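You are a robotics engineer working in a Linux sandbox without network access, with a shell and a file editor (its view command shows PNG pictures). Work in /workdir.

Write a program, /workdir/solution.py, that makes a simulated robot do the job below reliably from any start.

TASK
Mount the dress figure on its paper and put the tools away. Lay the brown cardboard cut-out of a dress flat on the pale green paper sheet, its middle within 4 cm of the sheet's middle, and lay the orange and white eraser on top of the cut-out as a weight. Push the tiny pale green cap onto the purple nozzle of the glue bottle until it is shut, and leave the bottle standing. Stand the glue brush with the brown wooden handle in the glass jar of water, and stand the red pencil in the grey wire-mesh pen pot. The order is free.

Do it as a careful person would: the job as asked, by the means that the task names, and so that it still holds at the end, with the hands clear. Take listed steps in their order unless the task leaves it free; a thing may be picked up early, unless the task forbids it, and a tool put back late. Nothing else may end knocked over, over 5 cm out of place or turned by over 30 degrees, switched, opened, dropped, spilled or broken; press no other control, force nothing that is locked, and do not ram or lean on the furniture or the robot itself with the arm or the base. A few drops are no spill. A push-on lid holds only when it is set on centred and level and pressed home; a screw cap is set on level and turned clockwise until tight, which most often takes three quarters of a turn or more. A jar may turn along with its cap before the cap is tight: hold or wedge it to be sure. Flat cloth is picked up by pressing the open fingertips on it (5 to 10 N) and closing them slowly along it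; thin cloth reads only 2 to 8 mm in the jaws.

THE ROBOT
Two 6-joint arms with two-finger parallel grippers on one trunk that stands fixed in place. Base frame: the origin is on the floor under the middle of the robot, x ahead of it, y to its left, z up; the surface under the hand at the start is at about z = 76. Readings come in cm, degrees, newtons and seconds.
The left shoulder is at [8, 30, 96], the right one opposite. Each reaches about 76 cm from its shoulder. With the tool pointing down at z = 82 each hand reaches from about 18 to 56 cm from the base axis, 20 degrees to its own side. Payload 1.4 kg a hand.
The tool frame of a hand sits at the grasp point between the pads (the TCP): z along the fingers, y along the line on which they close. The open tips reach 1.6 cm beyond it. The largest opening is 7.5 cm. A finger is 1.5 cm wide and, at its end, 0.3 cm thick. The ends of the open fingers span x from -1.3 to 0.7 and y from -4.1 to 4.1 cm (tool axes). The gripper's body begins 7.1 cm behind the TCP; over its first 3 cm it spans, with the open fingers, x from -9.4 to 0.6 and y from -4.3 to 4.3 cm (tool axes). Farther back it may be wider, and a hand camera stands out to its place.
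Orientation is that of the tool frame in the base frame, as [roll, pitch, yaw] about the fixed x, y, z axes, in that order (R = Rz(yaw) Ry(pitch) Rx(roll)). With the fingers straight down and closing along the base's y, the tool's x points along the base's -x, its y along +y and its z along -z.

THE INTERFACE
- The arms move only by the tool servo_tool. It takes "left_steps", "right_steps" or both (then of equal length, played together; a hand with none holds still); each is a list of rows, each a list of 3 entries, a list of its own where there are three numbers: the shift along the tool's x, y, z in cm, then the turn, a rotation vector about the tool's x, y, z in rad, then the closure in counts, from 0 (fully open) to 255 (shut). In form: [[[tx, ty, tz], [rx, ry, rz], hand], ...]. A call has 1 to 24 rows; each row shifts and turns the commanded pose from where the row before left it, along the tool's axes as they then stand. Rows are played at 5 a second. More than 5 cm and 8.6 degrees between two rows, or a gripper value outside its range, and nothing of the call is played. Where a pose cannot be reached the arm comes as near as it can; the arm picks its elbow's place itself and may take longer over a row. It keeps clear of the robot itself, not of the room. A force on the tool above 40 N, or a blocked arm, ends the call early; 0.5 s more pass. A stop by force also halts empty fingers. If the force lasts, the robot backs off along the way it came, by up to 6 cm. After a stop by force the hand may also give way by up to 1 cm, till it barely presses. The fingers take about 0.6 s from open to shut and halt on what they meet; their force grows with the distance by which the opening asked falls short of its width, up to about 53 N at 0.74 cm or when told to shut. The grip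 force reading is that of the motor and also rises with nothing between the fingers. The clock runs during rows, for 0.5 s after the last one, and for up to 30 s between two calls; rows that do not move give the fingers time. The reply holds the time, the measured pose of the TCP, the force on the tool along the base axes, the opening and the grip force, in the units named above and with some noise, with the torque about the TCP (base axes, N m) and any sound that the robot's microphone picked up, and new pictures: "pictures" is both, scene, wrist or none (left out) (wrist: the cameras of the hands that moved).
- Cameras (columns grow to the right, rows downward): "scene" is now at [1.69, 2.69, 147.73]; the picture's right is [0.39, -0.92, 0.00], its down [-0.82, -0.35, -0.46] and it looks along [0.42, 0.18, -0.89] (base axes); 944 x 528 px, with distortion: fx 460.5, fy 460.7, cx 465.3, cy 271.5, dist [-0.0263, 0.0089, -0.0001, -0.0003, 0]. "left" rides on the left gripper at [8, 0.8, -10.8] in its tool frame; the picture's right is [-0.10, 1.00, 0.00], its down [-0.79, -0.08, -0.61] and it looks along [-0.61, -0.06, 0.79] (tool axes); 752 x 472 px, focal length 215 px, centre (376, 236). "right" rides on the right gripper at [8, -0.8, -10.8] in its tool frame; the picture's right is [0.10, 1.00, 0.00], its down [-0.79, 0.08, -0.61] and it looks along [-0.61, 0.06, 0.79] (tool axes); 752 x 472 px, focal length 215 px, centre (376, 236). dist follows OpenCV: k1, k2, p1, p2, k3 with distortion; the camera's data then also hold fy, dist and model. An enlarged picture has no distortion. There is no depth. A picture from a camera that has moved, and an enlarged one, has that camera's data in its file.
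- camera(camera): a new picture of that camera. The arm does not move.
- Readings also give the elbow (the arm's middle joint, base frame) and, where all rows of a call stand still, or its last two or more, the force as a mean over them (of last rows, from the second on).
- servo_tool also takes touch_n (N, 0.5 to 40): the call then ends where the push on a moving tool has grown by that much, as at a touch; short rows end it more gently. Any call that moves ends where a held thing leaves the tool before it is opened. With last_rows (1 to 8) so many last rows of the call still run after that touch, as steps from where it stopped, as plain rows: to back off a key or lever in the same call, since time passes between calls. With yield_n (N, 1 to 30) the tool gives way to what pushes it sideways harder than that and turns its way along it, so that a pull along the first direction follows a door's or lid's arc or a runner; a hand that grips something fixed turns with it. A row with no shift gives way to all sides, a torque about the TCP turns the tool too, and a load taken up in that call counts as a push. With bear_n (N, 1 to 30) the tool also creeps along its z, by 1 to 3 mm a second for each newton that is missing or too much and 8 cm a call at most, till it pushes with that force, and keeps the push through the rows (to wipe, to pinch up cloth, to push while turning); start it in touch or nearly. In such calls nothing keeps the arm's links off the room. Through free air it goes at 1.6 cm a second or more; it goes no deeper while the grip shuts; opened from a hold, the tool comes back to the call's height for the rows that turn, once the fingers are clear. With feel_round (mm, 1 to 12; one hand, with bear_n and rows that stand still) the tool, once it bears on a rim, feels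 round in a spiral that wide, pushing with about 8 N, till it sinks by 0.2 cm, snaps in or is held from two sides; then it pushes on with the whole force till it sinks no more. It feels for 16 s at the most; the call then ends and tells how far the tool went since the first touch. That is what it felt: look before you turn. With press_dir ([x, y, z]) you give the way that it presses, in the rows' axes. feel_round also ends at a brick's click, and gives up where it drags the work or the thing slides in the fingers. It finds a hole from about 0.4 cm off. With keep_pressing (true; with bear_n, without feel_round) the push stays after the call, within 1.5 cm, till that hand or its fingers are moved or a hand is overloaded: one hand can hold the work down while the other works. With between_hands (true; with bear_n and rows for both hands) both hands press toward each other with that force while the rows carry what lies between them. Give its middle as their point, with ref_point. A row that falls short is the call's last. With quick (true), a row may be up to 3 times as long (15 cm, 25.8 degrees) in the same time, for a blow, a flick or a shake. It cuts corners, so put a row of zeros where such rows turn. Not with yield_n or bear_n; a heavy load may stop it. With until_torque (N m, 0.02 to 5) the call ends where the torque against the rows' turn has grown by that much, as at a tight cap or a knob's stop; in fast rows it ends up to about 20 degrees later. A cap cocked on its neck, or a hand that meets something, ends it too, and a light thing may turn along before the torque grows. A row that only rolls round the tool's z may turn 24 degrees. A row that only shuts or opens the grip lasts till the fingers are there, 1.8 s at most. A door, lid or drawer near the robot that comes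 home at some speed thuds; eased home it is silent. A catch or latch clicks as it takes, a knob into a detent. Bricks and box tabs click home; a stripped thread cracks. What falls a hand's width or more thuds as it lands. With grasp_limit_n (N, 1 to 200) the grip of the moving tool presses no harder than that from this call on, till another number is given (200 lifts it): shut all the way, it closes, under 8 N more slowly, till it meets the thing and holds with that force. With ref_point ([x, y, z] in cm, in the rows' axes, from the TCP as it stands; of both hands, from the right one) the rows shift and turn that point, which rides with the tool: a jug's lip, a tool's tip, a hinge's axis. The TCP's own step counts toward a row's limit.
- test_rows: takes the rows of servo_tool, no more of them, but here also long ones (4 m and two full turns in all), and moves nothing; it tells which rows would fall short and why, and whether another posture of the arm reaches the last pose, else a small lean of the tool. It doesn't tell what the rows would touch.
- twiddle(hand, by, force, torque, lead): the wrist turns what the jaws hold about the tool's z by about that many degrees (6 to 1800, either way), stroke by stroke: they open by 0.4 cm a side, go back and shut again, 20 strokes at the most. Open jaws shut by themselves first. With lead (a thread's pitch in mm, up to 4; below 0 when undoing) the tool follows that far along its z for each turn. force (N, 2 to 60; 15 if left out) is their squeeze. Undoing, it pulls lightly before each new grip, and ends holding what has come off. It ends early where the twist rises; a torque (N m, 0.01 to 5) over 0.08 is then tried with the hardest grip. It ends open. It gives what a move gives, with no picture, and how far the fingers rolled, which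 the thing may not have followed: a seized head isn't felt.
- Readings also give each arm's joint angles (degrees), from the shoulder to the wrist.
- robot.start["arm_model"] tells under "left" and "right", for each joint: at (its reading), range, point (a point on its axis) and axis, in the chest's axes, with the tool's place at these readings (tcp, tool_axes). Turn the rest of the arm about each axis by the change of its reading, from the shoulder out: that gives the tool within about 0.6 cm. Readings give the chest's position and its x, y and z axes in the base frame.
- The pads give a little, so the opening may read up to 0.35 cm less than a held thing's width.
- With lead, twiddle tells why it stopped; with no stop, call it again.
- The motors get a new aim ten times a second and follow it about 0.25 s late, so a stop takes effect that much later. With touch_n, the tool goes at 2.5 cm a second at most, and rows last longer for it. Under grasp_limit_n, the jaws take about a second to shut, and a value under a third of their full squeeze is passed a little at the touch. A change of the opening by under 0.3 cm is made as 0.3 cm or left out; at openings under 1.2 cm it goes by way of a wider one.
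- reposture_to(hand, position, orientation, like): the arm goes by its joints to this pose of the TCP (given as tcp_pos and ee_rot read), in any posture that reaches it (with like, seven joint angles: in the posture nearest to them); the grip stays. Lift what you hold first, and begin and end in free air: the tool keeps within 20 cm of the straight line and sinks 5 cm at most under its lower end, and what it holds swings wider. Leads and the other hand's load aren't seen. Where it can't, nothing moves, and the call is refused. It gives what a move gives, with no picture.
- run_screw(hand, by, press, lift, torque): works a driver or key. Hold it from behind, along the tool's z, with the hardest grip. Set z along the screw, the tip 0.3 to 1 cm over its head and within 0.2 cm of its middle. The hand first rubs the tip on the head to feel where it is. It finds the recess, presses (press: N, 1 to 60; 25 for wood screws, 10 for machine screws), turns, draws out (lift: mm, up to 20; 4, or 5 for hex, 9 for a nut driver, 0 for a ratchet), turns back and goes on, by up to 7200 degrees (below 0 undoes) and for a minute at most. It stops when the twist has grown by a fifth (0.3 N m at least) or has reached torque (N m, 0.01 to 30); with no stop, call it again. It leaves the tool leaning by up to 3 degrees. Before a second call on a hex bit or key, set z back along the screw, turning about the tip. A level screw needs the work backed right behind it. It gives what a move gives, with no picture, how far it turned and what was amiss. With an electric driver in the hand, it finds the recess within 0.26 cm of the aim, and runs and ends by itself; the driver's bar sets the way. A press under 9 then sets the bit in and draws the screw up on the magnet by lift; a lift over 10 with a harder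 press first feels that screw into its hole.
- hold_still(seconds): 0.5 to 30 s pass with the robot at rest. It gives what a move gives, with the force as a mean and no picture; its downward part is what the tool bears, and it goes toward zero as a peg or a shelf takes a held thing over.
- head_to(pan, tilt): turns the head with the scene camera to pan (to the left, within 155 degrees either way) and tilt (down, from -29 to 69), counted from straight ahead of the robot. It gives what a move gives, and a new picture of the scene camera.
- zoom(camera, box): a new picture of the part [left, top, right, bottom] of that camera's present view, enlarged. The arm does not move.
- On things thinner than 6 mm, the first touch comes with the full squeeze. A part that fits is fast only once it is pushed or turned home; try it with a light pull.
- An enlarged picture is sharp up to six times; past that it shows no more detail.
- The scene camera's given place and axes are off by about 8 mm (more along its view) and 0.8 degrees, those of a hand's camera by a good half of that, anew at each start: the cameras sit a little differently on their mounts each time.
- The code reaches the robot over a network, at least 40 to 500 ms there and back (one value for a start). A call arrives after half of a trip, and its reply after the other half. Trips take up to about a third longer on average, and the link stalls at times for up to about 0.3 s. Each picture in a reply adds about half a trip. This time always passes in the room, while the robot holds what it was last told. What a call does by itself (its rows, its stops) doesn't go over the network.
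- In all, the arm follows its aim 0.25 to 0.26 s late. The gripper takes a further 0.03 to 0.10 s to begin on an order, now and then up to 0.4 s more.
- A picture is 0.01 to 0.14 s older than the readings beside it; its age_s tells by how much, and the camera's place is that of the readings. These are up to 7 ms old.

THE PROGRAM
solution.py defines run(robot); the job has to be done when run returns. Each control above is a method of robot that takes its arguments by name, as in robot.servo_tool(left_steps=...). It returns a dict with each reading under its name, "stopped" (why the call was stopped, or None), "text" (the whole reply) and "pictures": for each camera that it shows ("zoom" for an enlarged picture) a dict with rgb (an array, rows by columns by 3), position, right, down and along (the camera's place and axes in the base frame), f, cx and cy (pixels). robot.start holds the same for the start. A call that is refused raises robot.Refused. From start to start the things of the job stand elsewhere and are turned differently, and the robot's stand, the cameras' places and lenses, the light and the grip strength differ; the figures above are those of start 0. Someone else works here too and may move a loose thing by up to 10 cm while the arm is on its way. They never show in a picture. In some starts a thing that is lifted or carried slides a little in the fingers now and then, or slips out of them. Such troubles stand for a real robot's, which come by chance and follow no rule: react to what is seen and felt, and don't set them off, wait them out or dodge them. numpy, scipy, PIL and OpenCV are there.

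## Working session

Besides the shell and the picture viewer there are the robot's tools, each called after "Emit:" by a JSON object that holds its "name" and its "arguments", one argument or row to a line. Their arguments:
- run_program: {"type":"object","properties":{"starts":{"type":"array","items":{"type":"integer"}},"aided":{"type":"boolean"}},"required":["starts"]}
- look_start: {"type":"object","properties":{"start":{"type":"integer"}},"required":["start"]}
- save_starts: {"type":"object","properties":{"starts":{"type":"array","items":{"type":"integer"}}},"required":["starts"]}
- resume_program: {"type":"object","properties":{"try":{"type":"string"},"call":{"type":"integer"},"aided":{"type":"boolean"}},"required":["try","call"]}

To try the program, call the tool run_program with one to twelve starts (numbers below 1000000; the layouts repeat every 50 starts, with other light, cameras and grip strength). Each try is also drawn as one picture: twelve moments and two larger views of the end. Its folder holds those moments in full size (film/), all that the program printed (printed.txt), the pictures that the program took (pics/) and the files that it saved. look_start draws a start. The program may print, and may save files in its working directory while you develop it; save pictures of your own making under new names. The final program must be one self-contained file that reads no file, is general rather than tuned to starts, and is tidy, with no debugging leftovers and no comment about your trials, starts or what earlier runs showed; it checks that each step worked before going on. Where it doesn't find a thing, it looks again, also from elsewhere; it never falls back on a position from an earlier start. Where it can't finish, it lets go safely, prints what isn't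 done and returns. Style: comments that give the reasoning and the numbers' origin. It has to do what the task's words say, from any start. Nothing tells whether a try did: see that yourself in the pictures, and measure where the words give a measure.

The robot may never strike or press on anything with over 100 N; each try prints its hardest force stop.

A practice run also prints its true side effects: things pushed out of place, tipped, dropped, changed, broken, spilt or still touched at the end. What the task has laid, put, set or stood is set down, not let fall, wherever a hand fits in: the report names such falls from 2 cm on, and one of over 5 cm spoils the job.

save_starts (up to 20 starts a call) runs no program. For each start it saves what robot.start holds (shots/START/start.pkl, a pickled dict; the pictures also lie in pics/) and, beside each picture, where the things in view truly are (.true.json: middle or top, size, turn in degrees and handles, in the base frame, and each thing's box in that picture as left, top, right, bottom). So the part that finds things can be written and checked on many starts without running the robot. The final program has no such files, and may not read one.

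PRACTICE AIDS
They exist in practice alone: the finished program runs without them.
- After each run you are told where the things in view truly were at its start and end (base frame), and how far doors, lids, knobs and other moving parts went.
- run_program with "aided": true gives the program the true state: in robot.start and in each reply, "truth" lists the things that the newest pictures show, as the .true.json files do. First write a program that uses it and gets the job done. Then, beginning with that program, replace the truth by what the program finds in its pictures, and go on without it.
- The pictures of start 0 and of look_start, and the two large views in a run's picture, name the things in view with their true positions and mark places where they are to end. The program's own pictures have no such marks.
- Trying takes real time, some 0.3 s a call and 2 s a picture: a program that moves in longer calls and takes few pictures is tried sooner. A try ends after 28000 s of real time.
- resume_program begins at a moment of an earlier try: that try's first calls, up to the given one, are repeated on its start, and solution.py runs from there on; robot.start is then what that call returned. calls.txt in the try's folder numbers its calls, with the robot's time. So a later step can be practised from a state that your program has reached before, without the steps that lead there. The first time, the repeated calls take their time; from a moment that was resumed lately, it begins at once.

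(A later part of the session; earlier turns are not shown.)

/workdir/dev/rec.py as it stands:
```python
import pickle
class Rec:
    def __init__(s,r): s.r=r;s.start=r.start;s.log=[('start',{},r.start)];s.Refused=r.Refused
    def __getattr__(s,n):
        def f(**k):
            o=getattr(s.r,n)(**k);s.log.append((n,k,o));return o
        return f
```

```bash
cd /workdir; wc -l dev/parts/*.py; cat dev/build.sh; cat dev/tail.py | head -80
```

```text
  162 dev/parts/10_kin.py
  293 dev/parts/20_calib.py
  181 dev/parts/25_see.py
  134 dev/parts/28_body.py
  204 dev/parts/30_motion.py
  290 dev/parts/35_plan.py
  193 dev/parts/40_scout.py
  185 dev/parts/50_job.py
 1642 total
#!/bin/bash
cd /workdir; cat dev/parts/*.py dev/rec.py dev/tail.py > solution.py; python3 -c "import ast;ast.parse(open('solution.py').read())"

import time,builtins,traceback
NAME={'sheet':'green paper sheet','cut-out':'cardboard dress cut-out','eraser':'eraser','pencil':'pencil','brush':'glue brush','cap':'glue bottle cap','bottle':'glue bottle','jar':'brush water jar','pot':'pen pot'}
_dbg=open('debug.txt','w');_rob=[]
def dbg(*a): builtins.print(len(_rob[0].log)-1,*a,file=_dbg,flush=True)
def print(*a):
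    dbg(*a);builtins.print(str(a[0])[:110])
def _true(name):
    for n,k,x in _rob[0].log[::-1]:
        for t in x.get('truth',[]):
            if t['name']==NAME.get(name): return t['centre'],t.get('yaw'),t.get('tilt')
def _wrap(owner,name,after):
    f=getattr(owner,name) if owner else globals()[name]
    def g(*a,**k):
        r=f(*a,**k)
        try: after(r,*a)
        except Exception as e: dbg('dbgerr',name,e)
        return r
    setattr(owner,name,g) if owner else globals().__setitem__(name,g)
_last=[0]
_wrap(None,'best_fit',lambda r,*a:_last.append(f'{r[0]:.2f}/{r[1]:.2f} {r[2]}'))
def _spot(r,s,t,v,*a):
    dbg('   spot',t.name+'*'*(t.shape is not t.shapes[0]),'hand' if len(v)==1 and v[0].arm else len(v),r,*_last[1:],_true(t.name));del _last[1:]
_wrap(Scout,'spot',_spot)
_wrap(Scout,'remains',lambda r,s,t,arm:dbg('   remains',t.name,round(float(r),2)))
_wrap(Scout,'slid',lambda r,s,t,arm,h:r and dbg('  SLID',t.name,r.p-h.p,np.degrees(rotvec(r.R@h.R.T))))
for _c in (CapBottle,StandIn): _wrap(_c,'set_down',lambda r,s,arm,tool:r or dbg('  NOT DOWN',s.thing.name,arm.pose[0]-tool.p))
_wrap(Scout,'measure',lambda r,s,t,arm:dbg('  measure',t.name,r))
_wrap(Step,'plan',lambda r,s,a:dbg(' plan',type(s).__name__,s.thing.name,round(float(r[0]),1),r[1] and r[1].side))
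_wrap(None,'plan_rake',lambda r,s,*a:dbg(' drag',s.thing.name,round(float(r[0]),1),r[1] and r[1].side,r[-1]))
def _held(tag):
    def f(r,job,step,*a):
        _,arm,hold=job.held;p,R=arm.pose
        dbg(tag,step.thing.name,arm.side[0],f'tilt{np.degrees(np.arccos(-R[2,2])):.0f} w{arm.width}','bel',p+R@hold.p,'true',_true(step.thing.name),'tgt',step.target and (step.target.p,_true(step.target.name)))
    return f
_wrap(Job,'pick',_held('lifted'));_wrap(Job,'bring',_held('over'))
def run(robot):
    np.set_printoptions(suppress=True,precision=2,linewidth=200)
    robot=Rec(robot);_rob.append(robot)
    try: Job(robot).do()
    except Exception: builtins.print(traceback.format_exc()[-600:]);dbg(traceback.format_exc())
    finally: pickle.dump(robot.log,open('log.pkl','wb'))
```

```bash
cd /workdir; cat dev/parts/35_plan.py
```

```text
# ---------------------------------------------------------------- the steps

HOVER = 4.5                             # the hand looks from this far above a grasp
YAWS = rad(np.arange(0, 360, 10))


def held_at(tool, thing):
    """The thing's pose in the frame of the tool: a hold."""
    return Poses(apply(inverse(tool.R), thing.p - tool.p), inverse(tool.R) @ thing.R, tool.cost)


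def tool_at(place, hold):
    """The tool's pose when the thing, held so, is at a place."""
    R = place.R @ inverse(hold.R)
    return Poses(place.p - apply(R, hold.p), R, place.cost + hold.cost)


class Grip:
    """How a thing is pinched off the table.

    The jaws come down at `opening`, shut with `squeeze` newtons and must then read between `widths`.
    The pads pass through the thing `height` above the table, at one of the `stations` (x along the
    thing, cost), with the tips `lowest` above the table; at 0 they feel for it.
    Tilts are about the line of closing, positive with the camera underneath, and cost 1 at `ease`.
    Rolls lift one finger above the other. Angles are in degrees.
    """

    TILTS = (-20, -10, 0, 10, 20, 30, 40, 48)       # beyond these the hand's body meets the table

    def __init__(self, opening, widths, squeeze, stations, height, lowest, ease, yaws=(0, 180), tilts=TILTS, rolls=(0,)):
        self.opening, self.widths, self.squeeze, self.touches = opening, widths, squeeze, lowest == 0
        k, yaw, tilt, roll = grid(range(len(stations)), rad(yaws), rad(tilts), rad(rolls))
        x, cost = np.array(stations, float)[k.astype(int)].T
        R = turn(2, yaw) @ turn(0, roll) @ turn(1, -tilt) @ DOWN
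        # The flat tip, 1.6 cm beyond the TCP, is 1.4 cm wide: a tilt puts its corner lower.
        tip = lowest + 0.68 * np.abs(R[:, 2, 0]) + 1.5 * np.abs(R[:, 2, 1])
        p = np.outer(x, [1, 0, 0]) + height * UP + R[..., 2] * ((tip - height) / R[:, 2, 2] - 1.6)[:, None]
        self.tools = Poses(p, R, cost + (tilt / rad(ease)) ** 2 + (roll / rad(10)) ** 2)


GRIPS = {
    # Across the waist or the stand's stem, and too lightly to buckle the card.
    # Tilted any further, the tips would hold the card's thin edge with their corners only.
    SHAPES["cut-out"]: Grip(5.0, (0.9, 4.2), 16, [(2.95, 0), (-5.8, 0.2)], 0.15, 0, 14, tilts=(-10, 0, 10)),
    SHAPES["eraser"]: Grip(5.0, (0.7, 2.7), 15, [(0, 0)], 0.7, 0.2, 30, rolls=(-10, 0, 10)),
    # The tips stay above the rim, which goes down to the bottle's collar.
    SHAPES["cap"]: Grip(3.6, (0.6, 1.7), 30, [(0, 0)], 1.3, 0.8, 12, range(0, 360, 10), (-10, 0, 10, 20, 30)),
    # Leaning over its top, so that the hand is above it once it is upright again.
    SHAPES["fallen cap"]: Grip(3.6, (0.6, 1.7), 30, [(1.4, 0)], 0.62, 0, 90, tilts=(-20, 0, 20, 30, 40, 48)),
    # So far toward an end that the fingers stay above the vessel's rim.
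    SHAPES["pencil"]: Grip(3.2, (0.25, 1.3), 40, [(x * s, cost) for x, cost in ((3.5, 0.3), (5, 0), (6.5, 0.5))
                                                  for s in (-1, 1)], 0.4, 0, 60),
    SHAPES["brush"]: Grip(3.2, (0.25, 1.4), 40, [(-3.5, 0.3), (-5, 0), (-6.5, 0.5)], 0.6, 0, 60),
}


def best_pose(space, tools, rise):
    """The tool poses' costs with the arm's strain added, there and `rise` above."""
    low, high = (space.chain.solve(tools.p + up * UP, tools.R) for up in (0, rise))
    cost = np.where(np.minimum(space.slack(low), space.slack(high)) > 2, tools.cost, np.inf)
    usable = np.isfinite(cost)
    cost[usable] += space.strain(low[usable]) + 0.5 * space.strain(high[usable])
    return cost


class Step:
    """Carrying a thing to a place on, or in, its target."""

    rise = 4.0                          # the thing comes down to its place from this far above

    def __init__(self, thing, target, things):
        self.thing, self.target = thing, target
        self.others = [other for other in things if other is not thing]

    @property
    def grip(self):
        return GRIPS[self.thing.shape]

    def holds(self):
        shape = self.thing.shape
        return held_at(self.grip.tools, Poses(shape.level * UP, shape.rest))

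    def ready(self):
        return self.thing.p is not None and self.target.p is not None

    def done(self):
        return self.ready() and self.thing.laid and self.met()

    def release_space(self, arm):
        return Space(arm, self.others, self.grip.opening - 1.5)

    def grasp_costs(self, arm, shift=0.0):
        """What it costs the arm to take each hold, were the thing shifted so far."""
        tools = tool_at(Poses(self.thing.p + shift, self.thing.R), self.holds())
        return best_pose(Space(arm, self.others, self.grip.opening), tools, HOVER)

    def release(self, arm, hold):
        """The best pose of the tool for setting the thing down; the nearer to straight down the better."""
        tools = tool_at(self.places(), Poses(hold.p, hold.R))
        tools.cost += (1 + tools.R[:, 2, 2]) ** 2
        tools.cost = best_pose(self.release_space(arm), tools, self.rise)
        return tools[tools.cost.argmin()]

    def plan(self, arms):
        """The cheapest way to do the step with one hold: (cost, arm, hold)."""
        holds, best = self.holds(), (np.inf, None, None)
        for arm in arms:
            costs = self.grasp_costs(arm)
            for k in np.argsort(costs):
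                if costs[k] >= best[0] - 0.1:
                    break
                cost = costs[k] + self.release(arm, holds[k]).cost
                if cost < best[0]:
                    best = cost, arm, holds[k]
        return best

    def set_down(self, arm, tool):
        """Lowers till the thing is borne, and eases off so that parting fingers drag no paper along.

        Tells if the thing has come down to its place.
        """
        arm.slide(tool.p + 0.8 * UP, tool.R, 0.3)
        arm.touch_down(tool.p, tool.R)
        arm.slide(arm.pose[0] + 0.15 * UP, tool.R, 0.1)
        return True

    def way_out(self, tool):
        return 4 * UP


class MountFigure(Step):
    text = "lay the cut-out on the sheet"

    def places(self):
        """The sheet's middle, or up to 2.4 cm off it where the arm needs that."""
        yaw, off, way = grid(YAWS, [0, 1.2, 2.4], rad([-45, 0, 45]))
        return Poses(self.target.p + off[:, None] * heading(way) + 0.05 * UP, turn(2, yaw), (off / 1.5) ** 2)

    def met(self):
        """The task allows 4 cm; the rest is left for the error of measuring."""
        return norm(self.thing.p - self.target.p) < 3.5


class WeighDown(Step):
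    text = "lay the eraser on the cut-out"

    def __init__(self, thing, mounting, things):
        super().__init__(thing, mounting.thing, things)
        self.mounting = mounting

    def ready(self):
        return super().ready() and self.mounting.done()

    def places(self):
        """On the skirt, the figure's broadest part, and best along the figure."""
        yaw, x = grid(YAWS, [-0.9, -2.0, 0.2])
        p = self.target.p + np.outer(x, self.target.R[:, 0]) + 0.9 * UP
        return Poses(p, turn(2, yaw) @ self.target.R, 0.7 * np.sin(yaw) ** 2 + 0.5 * np.abs(x + 0.9))

    def met(self):
        """The sleeve's middle is 1.2 cm from the eraser's own; the card must bear both."""
        x, y, _ = (self.thing.p - self.target.p) @ self.target.R
        return abs(y) < np.interp(x, *np.transpose(DRESS), 0, 0) - 0.8


class CapBottle(Step):
    text = "push the cap onto the bottle"
    rise = 3.5

    def __init__(self, thing, target, things):
        super().__init__(thing, target, things)
        self.aims = itertools.cycle([0.0, 0.4, -0.4])

    def release_space(self, arm):
        """The fingers are meant to come right up to the nozzle."""
        space = super().release_space(arm)
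        space.cylinders = [c for c in space.cylinders if norm(c[0] - self.target.at(SEAT)) > 2]
        return space

    def places(self):
        return Poses(np.tile(self.target.at(SEAT), (len(YAWS), 1)), turn(2, YAWS) @ UPRIGHT)

    def set_down(self, arm, tool):
        """Threads the cap over the tip, then pushes along the bottle's axis till it snaps."""
        # Tilted jaws squeeze the cap away from the hand's camera, and seen from there its distance is the least
        # certain: so each new try aims a little nearer or farther.
        away = unit(-tool.R[:, 0] * [1, 1, 0])
        seat, tip = tool.p - away * (0.14 - 0.8 * tool.R[2, 0] + next(self.aims)), TIP - SEAT
        arm.inch(seat + (tip + 0.7) * UP, tool.R)
        arm.settle(seat + (tip + 0.7) * UP, 0.1, 0.3)
        arm.rig.heard.clear()
        arm.inch(seat + (tip - 1.2) * UP, pace=0.08)
        if arm.pose[0][2] > seat[2] + tip - 0.45:       # the rim has met the tip
            return False
        for force in (20, 26, 32):      # push fits take up to 30 N
            arm.push(arm.chain.solve(seat, tool.R), force)
            if any("snap" in sound for sound in arm.rig.heard):
                self.thing.fast, self.target.shape = True, SHAPES["shut bottle"]
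                self.target.shapes, self.target.shown = [self.target.shape], np.inf
                return True
        return False

    def done(self):
        return self.thing.fast and self.target.p is not None


class StandIn(Step):
    """Stands a stick in a vessel, its +x end down (the brush's bristles)."""

    def __init__(self, thing, target, things):
        super().__init__(thing, target, things)
        self.text = f"stand the {thing.name} in the {target.name}"
        self.depth = target.shape.bulk[0][1]
        self.rise = self.depth + 2.0

    def places(self):
        """The lower end just above the bottom; a lean keeps the shaft and that end equally far from the wall."""
        flips = np.arange(0, 6, self.thing.shape.symmetry)
        yaw, lean, side, flip = grid(YAWS, rad([-18, 0, 10, 18]), rad([-15, 0, 15]), flips)
        down = turn(2, yaw) @ turn(0, side) @ turn(1, np.pi / 2 - lean)
        axis = down[..., 0]
        foot = self.target.p + 1.0 * UP - axis * [1, 1, 0] / axis[:, 2:] * (self.depth - 1) / 2
        slant = np.arccos(-axis[:, 2])
        return Poses(foot - self.thing.shape.bulk[0][1] * axis, down @ turn(2, flip), ((slant - rad(15)) / rad(15)) ** 2)

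    def set_down(self, arm, tool):
        """Goes in slowly, and no further if the end meets the rim: the soft arm then lags behind."""
        arm.slide(tool.p + (self.depth - 2.5) * UP, tool.R, 0.15)
        return arm.pose[0][2] < tool.p[2] + self.depth - 1.8 and super().set_down(arm, tool)

    def way_out(self, tool):
        return UP - 4 * tool.R[:, 2]

    def met(self):
        return abs(self.thing.R[2, 0]) > 0.7 and norm((self.thing.p - self.target.p)[:2]) < 5


class SetAside(Step):
    """Puts a step's thing on bare table, best where and how that step is easy with a new hold."""

    def __init__(self, step, arms, room):
        super().__init__(step.thing, None, step.others)
        shape, holds = step.thing.shape, step.holds()
        x, y, yaw = grid(np.arange(26, 55, 4), np.arange(-40, 41, 4), YAWS[::3])
        p = np.column_stack([x, y, np.full(len(x), TABLE + shape.level)])
        width = np.min([room(p + s * shape.reach * heading(yaw)) for s in np.linspace(-1, 1, 5)], 0)
        spots = Poses(p, turn(2, yaw) @ shape.rest)[width >= min(4.0, np.sort(width)[-50])]
        onward = np.full(len(spots.p), 20.0)
        for arm in arms if step.target.p is not None else []:
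            later = np.array([step.release(arm, holds[k]).cost for k in range(len(holds.p))])
            for k in np.argsort(later + holds.cost)[:4]:
                cost = best_pose(Space(arm, self.others, self.grip.opening), tool_at(spots, holds[k]), HOVER)
                onward = np.minimum(onward, cost + later[k])
        spots.cost = onward
        self.spots = spots[np.argsort(onward)[:400]]

    def places(self):
        return self.spots


def plan_rake(step, arms, room):
    """The best way to rake a flat thing along with the shut fingertips: (cost, arm, hold, shift).

    The tips may lean out over it from any side, so they reach farther than a pinch, which must lie across it.
    They go down 1.2 cm behind it or, where they cannot, on its edge or top, and then have to trust to friction.
    """
    thing, best = step.thing, (np.inf, None)
    length, width, _ = np.abs(thing.shape.edges[0].points).max(0)
    for arm, side, skew in itertools.product(arms, rad([90, -90]), rad(np.arange(-50, 51, 12.5))):
        way, out = thing.R @ heading(side + skew), thing.p - arm.chain.base
        yaw, tilt, spin, behind = grid(np.arctan2(out[1], out[0]) + rad(np.arange(-50, 51, 10)),
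                                       rad([20, 35, 45, 52, 58, 63]), rad(np.arange(-120, 121, 30)), [-0.6, 0.5, 1.2])
        R = turn(2, yaw) @ turn(1, -tilt) @ DOWN @ turn(2, spin)
        corner = np.column_stack([-np.tanh(10 * R[:, 2, :2]) * [0.68, 0.3], np.full(len(R), 1.6)])
        tips = thing.p - np.outer(width + behind, way) / np.cos(skew)
        rakes = Poses(tips - apply(R, corner), R, (tilt / rad(60)) ** 2 + (skew / rad(45)) ** 2 + 2 * (1.2 - behind))
        space = Space(arm, step.others, 0.0)
        rakes.cost = best_pose(space, rakes, HOVER)
        rakes = rakes[np.argsort(rakes.cost)[:30]]
        for shift in np.outer([5, 9], way) if rakes.cost[0] < best[0] else []:
            clear = room(thing.p + shift + np.outer(np.linspace(-length, length, 5), thing.R[:, 0])).min()
            # Till a pinch can take it, the thing should at least come nearer.
            onward = min(14 + norm(out + shift) - norm(out), *(step.grasp_costs(other, shift).min() for other in arms))
            cost = rakes.cost + 4 * ramp(clear, width + 2.5, width - 0.5) + onward / 2
            cost += sum(best_pose(space, Poses(rakes.p + share * shift, rakes.R), HOVER) / 3 for share in (0.4, 0.8, 1.2))
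            if cost.min() < best[0]:
                best = cost.min(), arm, held_at(rakes[cost.argmin()], thing), shift
    return best
```

```bash
cd /workdir; cat dev/parts/50_job.py dev/parts/40_scout.py
```

```text
# ---------------------------------------------------------------- the job

class Job:
    """Does the steps one by one, looking after each, and tries again what is not done."""

    TRIES = 7                           # for each step, counting the moves that only prepare it
    EASY = 4.5                          # a plan that costs more is near a limit or an obstacle

    def __init__(self, robot):
        # The standing things are sought first, so that no part of theirs is taken for a small thing.
        self.things = things = [Thing(name) for name in ("bottle", "pot", "jar", "sheet", "cut-out", "eraser",
                                                         "pencil", "brush")] + [Thing("cap", "fallen cap")]
        bottle, pot, jar, sheet, figure, eraser, pencil, brush, cap = things
        self.rig = Rig(robot)
        self.scout = Scout(self.rig, things)
        self.mounting = MountFigure(figure, sheet, things)
        self.weighing = WeighDown(eraser, self.mounting, things)
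        # The sticks come last, as they make the vessels taller.
        self.steps = [self.mounting, self.weighing, CapBottle(cap, bottle, things),
                      StandIn(pencil, pot, things), StandIn(brush, jar, things)]
        self.held = None                # (step, arm, hold) while a thing is in a hand

    def approach(self, thing, arm, hold, opening):
        """Brings the hand to 2 cm above its hold on a thing; returns the tool's pose for that hold."""
        planned, shape = tool_at(thing.pose, hold), thing.shape
        arm.open(opening)
        arm.travel(Space(arm, self.things, opening), arm.chain.solve(planned.p + HOVER * UP, planned.R))
        if not self.scout.measure(thing, arm):
            thing.shown = np.inf
            raise Trouble(f"the {thing.name} is not to be seen from above")
        tool = tool_at(thing.pose, hold)
        space = Space(arm, [other for other in self.things if other is not thing], opening)
        if (thing.shape is not shape or norm(rotvec(tool.R @ planned.R.T)) > rad(20)
                or not np.isfinite(best_pose(space, tool[None], HOVER))):
            raise Trouble(f"the {thing.name} lies otherwise than planned for")
        arm.slide(tool.p + 2.0 * UP, tool.R)
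        arm.settle(tool.p + 2.0 * UP, 0.15, 0.7)
        thing.shown, thing.laid, thing.vessel = np.inf, False, None
        return tool

    def rake(self, thing, arm, hold, shift):
        """Draws the fingertips up to the thing and on by `shift`, bearing down with 2.5 N against 1.5 N of friction."""
        tool = self.approach(thing, arm, hold, 0.0)
        arm.touch_down(tool.p, tool.R)
        path = arm.chain.solve(np.linspace(arm.pose[0], arm.pose[0] + 1.2 * shift, 13)[1:], tool.R)
        lead = arm.lead(1.5 * unit(shift) - 2.5 * UP)
        self.rig.send({arm: [command + lead for command in arm.commands(path, 0.2)]})
        thing.p = thing.p + shift
        arm.slide(arm.pose[0] + HOVER * UP, tool.R)

    def gripping(self, step, arm):
        return arm.closure == 255 and step.grip.widths[0] < arm.width < step.grip.widths[1]

    def carrying(self):
        step, arm, hold = self.held
        return Space(arm, step.others, arm.width, load_spheres(step.thing.shape, hold))

    def pick(self, step, arm, hold):
        thing, grip = step.thing, step.grip
        tool = self.approach(thing, arm, hold, grip.opening)
        if grip.touches:
            arm.touch_down(tool.p, tool.R)
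        else:
            arm.slide(tool.p, tool.R, 0.15)
            arm.settle(tool.p, 0.15, 0.25)
        hold = held_at(Poses(*arm.pose), thing)
        hold.p[1] = 0                   # the jaws centre what they shut on
        arm.shut(grip.squeeze)
        if not self.gripping(step, arm):
            raise Trouble(f"the jaws did not close on the {thing.name}")
        self.held = step, arm, hold
        arm.slide(tool.p + HOVER * UP, tool.R)

    def bring(self, step):
        """Carries the held thing to above its place, and returns the tool's pose for setting it down."""
        thing, target, trusted = step.thing, step.target, False
        for _ in range(6):
            _, arm, hold = self.held
            tool = step.release(arm, hold)
            if not np.isfinite(tool.cost):
                raise Trouble(f"this hold does not take the {thing.name} to its place")
            arm.travel(self.carrying(), arm.chain.solve(tool.p + step.rise * UP, tool.R), 0.7)
            arm.settle(tool.p + step.rise * UP, 0.25, 0.6)
            if not self.gripping(step, arm):
                raise Trouble(f"the {thing.name} has slipped out")
            changed = not thing.shape.flat and thing.shape.reach > 3 and self.scout.slid(thing, arm, hold)
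            if changed:
                self.held = step, arm, changed
                continue
            if target is None:
                return tool
            before = target.p
            if not self.scout.measure(target, arm) and not trusted:
                # It has been moved or the arm hides it: swing outward, and let the head look.
                arm.travel(self.carrying(), self.scout.aside(arm), 0.7)
                if not self.scout.refind(target, arm):
                    raise Trouble(f"the {target.name} is not where it was")
                trusted = norm(target.p - before) < 1.2
            elif norm(target.p - before) < 1.2:
                return Poses(tool.p + target.p - before, tool.R)
        raise Trouble(f"the {thing.name} or its place keeps shifting")

    def put(self, step):
        """Sets the held thing down; it is let go only if it has come down well, and its target is still there."""
        thing, target = step.thing, step.target
        for attempt in range(3):
            tool = self.bring(step)
            _, arm, hold = self.held
            with contextlib.suppress(Trouble):
                if step.set_down(arm, tool) and not (
                        attempt == 0 and target and not thing.fast and self.scout.remains(target, arm) < 0.45):
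                    break
            arm.slide(tool.p + step.rise * UP, tool.R, 0.2)     # straight back, out of the vessel or off the nozzle
        else:
            raise Trouble(f"the {thing.name} does not go into its place")
        thing.p, thing.R = None if thing.fast else tool.p + tool.R @ hold.p, tool.R @ hold.R
        thing.laid, thing.vessel = True, target if isinstance(step, StandIn) else None
        self.held = None
        arm.open(step.grip.opening, 2)
        arm.slide(arm.pose[0] + step.way_out(tool), tool.R)

    def work(self, step):
        """Does a step, or where that is hard a move that makes it easier."""
        arms, room = self.rig.arms, self.scout.room()
        if step is self.mounting and self.weighing.thing.p is not None and self.weighing.met():
            step = SetAside(self.weighing, arms, room)          # the figure is to be laid anew, under its weight
        if step.thing.shape.flat and min(step.grasp_costs(arm).min() for arm in arms) > self.EASY:
            cost, *rake = plan_rake(step, arms, room)
            if cost < step.plan(arms)[0] + 2:
                return self.rake(step.thing, *rake)
        cost, arm, hold = step.plan(arms)
        if cost > self.EASY and step.target:
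            relay = SetAside(step, arms, room)
            other, *grasp = relay.plan(arms)
            if other < min(cost - 2, 20):
                step, (arm, hold) = relay, grasp
        if arm is None:
            raise Trouble(f"no arm can take the {step.thing.name} to its place")
        self.pick(step, arm, hold)
        self.put(step)

    def let_go(self):
        """After trouble: sets down what is still held, and lifts the open hands off the table."""
        if self.held:
            step, arm, _ = self.held
            if self.gripping(step, arm):
                try:
                    self.put(SetAside(step, self.rig.arms, self.scout.room()))
                except Trouble:
                    p, R = arm.pose
                    if self.gripping(step, arm):
                        arm.touch_down(p, R, p[2] - TABLE)
            if self.held:
                self.held, step.thing.p = None, None
        for arm in self.rig.arms:
            p, R = arm.pose
            if arm.closure == 255:
                arm.open(min(arm.width + 2.5, arm.FULL), 2)
            if p[2] < TABLE + HOVER:
                arm.slide(p + 3 * UP, R)

    def do(self):
        tries, troubled = dict.fromkeys(self.steps, 0), False
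        for _ in range(self.TRIES * len(self.steps)):
            try:
                if troubled:
                    troubled = False
                    self.let_go()
                self.scout.review()
                due = [step for step in self.steps if step.ready() and not step.done() and tries[step] < self.TRIES]
                if not due:
                    break
                tries[due[0]] += 1
                self.work(due[0])
            except Trouble as trouble:
                print(f"Looking again: {trouble}")
                troubled = True
        undone = [step.text for step in self.steps if not step.done()]
        print("Not done: " + "; ".join(undone) if undone else "Done: all five steps are checked.")


def run(robot):
    Job(robot).do()


# ---------------------------------------------------------------- keeping track of the things

def best_fit(shape, views, guesses):
    """Fits each guess (p, R, moves) to the three views that show it best.

    Returns the winner's scores, with a loose and with a close outline, and its pose.
    """
    fits = []
    for p, R, moves in guesses:
        clear = sorted(views, key=lambda view: -shape.score(view, p, R, shape.step)[0])[:3]
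        p, R = shape.refine(clear, p, R, moves, [shape.step])
        fits.append((np.mean([shape.score(view, p, R, shape.step) for view in clear]), p, R, clear, moves))
    loose, p, R, clear, moves = max(fits, key=lambda fit: fit[0])
    p, R = shape.refine(clear, p, R, moves, [shape.step / 2, shape.step / 4])
    return loose, np.mean([shape.score(view, p, R, shape.step / 2) for view in clear]), p, R


def leanings(stick, views):
    """Guesses for a stick in its vessel: one end on the bottom, the shaft within the rim."""
    shape, (_, depth, radius) = stick.shape, stick.vessel.shape.bulk[0]
    inner = radius - 0.8
    yaw, back, side, out = grid(YAWS, np.array([-0.5, 0.1, 0.5, 1]) * inner, [-1.5, 0, 1.5], [0, inner / 2, inner])
    foot = apply(turn(2, yaw), np.column_stack([-back, side, np.full(len(yaw), 0.5)]))
    down = unit(foot - out[:, None] * heading(yaw) - depth * UP)
    across = unit(np.cross(UP, down))
    p, R = stick.vessel.p + foot - shape.bulk[0][1] * down, np.stack([down, across, np.cross(down, across)], -1)
    scores = sum(shape.score(view, p, R, shape.step) for view in views)
    return [(p[k], R[k], np.diag([0.3, 0.3, 0, 0.03, 0.03, 0])[[0, 1, 3, 4]]) for k in np.argsort(-scores)[:3]]


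class Scout:
    """Looks for the things, and looks again before and after they are handled."""

    # Postures of the right arm, in degrees; the left one mirrors them. Those of the sweep show
    # the table from many sides and turn each joint widely, which the calibration needs.
    RAISED, PARKED = rad([0, 24, 78, 76, 0, 0]), rad([-75, 18, 81, 81, 0, 0])
    SWEEP = rad([[35, 5, 100, 62, 40, 30], [-15, 8, 108, 80, -35, 50], [32, -5, 112, 64, 20, -85],
                 [5, 25, 85, 25, -30, -40], [-5, 50, 30, 80, 5, -70]])
    AREA = np.array([40.0, 0.0]), 62.0      # a circle round all that the arms reach
    MOVED = 13.0                            # a loose thing may be moved by 10 cm

    def __init__(self, rig, things):
        self.rig, self.things = rig, things
        self.scene, self.sweeps = None, 0

    def posture(self, arm, q):
        return q * ([-1, 1, 1, 1, -1, -1] if arm.side == "left" else 1) + arm.offset

    def park(self):
        """Swings the empty arms out to their sides, clear of each other and of the head's view."""
        for arm in self.rig.arms:
            q = self.posture(arm, self.PARKED)
            if np.abs(arm.q - q).max() > rad(5):
                arm.travel(Space(arm, self.things, arm.width), q)
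            if not arm.anchored:
                arm.anchor()

    def sweep(self):
        """Pictures from both hands, taken from farther out each time; it ends with the arms parked."""
        rig, views = self.rig, []

        def go(q):
            rig.send({arm: arm.commands(self.posture(arm, q), 1.0) for arm in rig.arms}, rest=1)

        outward = rad([-12, 0, 0, 0, 0, 0]) * (self.sweeps % 3)
        self.sweeps += 1
        go(self.RAISED)
        for q in self.SWEEP:
            go(q + outward)
            views += [rig.look(arm) for arm in rig.arms]
        go(self.PARKED)
        return views

    def calibrate(self):
        """Fits arms and cameras to each other, and returns the pictures that it took for that."""
        rig, views = self.rig, []
        for _ in range(3):
            views += self.sweep()
            picture = rig.robot.head_to(pan=0, tilt=58)["pictures"]["scene"]
            scene = rig.view(picture)
            rig.calibration.set_reference(scene, camera_pose(picture))
            rig.calibration.fit(views)
            if min(rig.calibration.support(arm) for arm in rig.arms) >= 30:     # twice the unknowns of an arm
                self.scene = scene
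                return views
        raise Trouble("the cameras' pictures do not agree")

    def review(self):
        """Brings all poses up to date: by the head where that will do, else with the hands' cameras too."""
        views = self.calibrate() if self.scene is None else []
        self.park()
        if not views:
            self.scene = self.rig.look()
        for thing in self.things:
            if thing.p is not None and thing.score(self.scene) < thing.shown - 0.12:
                # From one side, a stick that leans looks like one that lies.
                if not self.spot(thing, [self.scene], [] if thing.vessel else [self.scene], thing.p, self.MOVED):
                    thing.p = None
        for _ in range(2):
            lost = [thing for thing in self.things if thing.p is None and not thing.fast]
            if lost:
                views = [self.scene] + (views or self.sweep())
                for thing in lost:
                    any(self.spot(thing, views, sources, *self.AREA) for sources in (views[:1], views[1:]))
                views = []
        for thing in self.things:
            if thing.p is not None:
                thing.shown = thing.score(self.scene)

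    def guesses(self, thing, shape, views, sources, middle, radius):
        """Likely poses: the last one, or those in its vessel, and what the sources show where nothing else stands."""
        standing = [other for other in self.things
                    if other is not thing and other.p is not None and other.shape.rest is UPRIGHT]
        found = [(p, R, shape.slides) for view in sources for p, R in shape.search(view, middle, radius)
                 if shape.flat or all(norm(p - other.p) > other.shape.reach for other in standing)]
        if thing.vessel:
            return found + (leanings(thing, views) if thing.vessel.p is not None else [])
        return found + ([(thing.p, thing.R, shape.slides)] if thing.p is not None and shape is thing.shape else [])

    def spot(self, thing, views, *search):
        """Takes over the best fit that is a clear sighting; less will do where the thing is expected."""
        fits = []
        for shape in thing.shapes:
            guesses = self.guesses(thing, shape, views, *search)
            if guesses:
                loose, close, p, R = best_fit(shape, views, guesses)
                expected = abs(R[2, 0]) > 0.7 if thing.vessel else thing.p is not None and norm(p - thing.p) < 1.2
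                if loose >= shape.sure * (0.65 if expected else 1.0):
                    # One picture hardly tells an upright cap from a fallen one, so the last shape has a lead.
                    fits.append((close + 0.05 * (shape is thing.shape), shape, p, R))
        if fits:
            _, thing.shape, thing.p, thing.R = max(fits, key=lambda fit: fit[0])
        return bool(fits)

    def past(self, arm, view):
        """A picture of the head's without the part that the arm covers now."""
        centres, radii = Space(arm, [], arm.width).spheres(arm.q)
        return view.veiled(centres, radii + 1.0)

    def aside(self, arm):
        """The arm's posture turned outward by 35 degrees, which bares to the head what is under the hand."""
        return arm.q + rad([35 if arm.side == "left" else -35, -8, 0, 0, 0, 0])

    def refind(self, thing, arm):
        """Looks round a thing's last place with the head, past the arm; tells if it is seen."""
        self.scene, thing.shown = self.past(arm, self.rig.look()), np.inf
        return self.spot(thing, [self.scene], [self.scene], thing.p, self.MOVED)

    def remains(self, thing, arm):
        """How much of the outline that the head saw of a thing it sees still; NaN if the arm hides too much."""
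        before, now = (thing.score(self.past(arm, view)) for view in (self.scene, self.rig.look()))
        return now / before if before > 0.15 else np.nan

    def measure(self, thing, arm):
        """With the hand above a thing: measures it anew, or at least makes sure that it has stayed.

        A hand's camera sees too little of the sheet, and takes shadows for glass or mesh.
        """
        if thing.shape.edges[0].colour not in ("sheet", "grey"):
            view, before, small = self.rig.look(arm), thing.p, thing.shape.reach < 3
            if small:
                view = self.rig.zoom(view, thing.p + thing.shape.cores[0], 4)
            if self.spot(thing, [view], [view] if small else [], before, 2.5):
                # A glancing view tells the distance badly, as a slight error in height makes a large one there.
                sight = unit(thing.p + thing.shape.cores[0] - view.p)
                level = unit(sight * [1, 1, 0])
                thing.p = thing.p + level * ((before - thing.p) @ level) * ramp(np.arccos(-sight[2]), rad(55), rad(70))
                thing.shown = thing.score(self.scene)
                return True
        return self.remains(thing, arm) > 0.7

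    def slid(self, thing, arm, hold):
        """The new hold if a stick has pivoted between the pads or slid along itself, else None.

        The hand's camera lies in the plane of both motions, so the head has to help.
        """
        views = self.rig.look(arm), self.past(arm, self.rig.look())
        pivot, shift = grid(rad(np.arange(-45, 46, 1.5)), np.arange(-4, 4.1, 0.5))
        axis, pads = hold.R[:, 0], 0.8 * UP
        holds = Poses(pads + apply(turn(1, pivot), hold.p - pads + np.outer(shift, axis)), turn(1, pivot) @ hold.R)
        p, R = arm.pose
        scores = sum(thing.shape.score(view, p + apply(R, holds.p), R @ holds.R, 0.4) for view in views)
        near = norm(holds.p + 9 * holds.R[..., 0] - hold.p - 9 * axis) < 1.0
        return holds[scores.argmax()] if scores.max() > scores[near].max() + 0.12 else None

    def room(self):
        """A function that tells how far points are from anything but bare table, in the head's last picture."""
        x, y = np.meshgrid(np.arange(0, 100, 0.5), np.arange(-80, 80, 0.5))
        bare = sample(self.scene.colour("bare"), self.scene.project(np.stack([x, y, 0 * x + TABLE], -1))) > 0.5
        distance = np.float32(0.5 * ndimage.distance_transform_edt(bare))
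        return lambda points: sample(distance, 2 * (points[..., :2] + [0, 80]))
```

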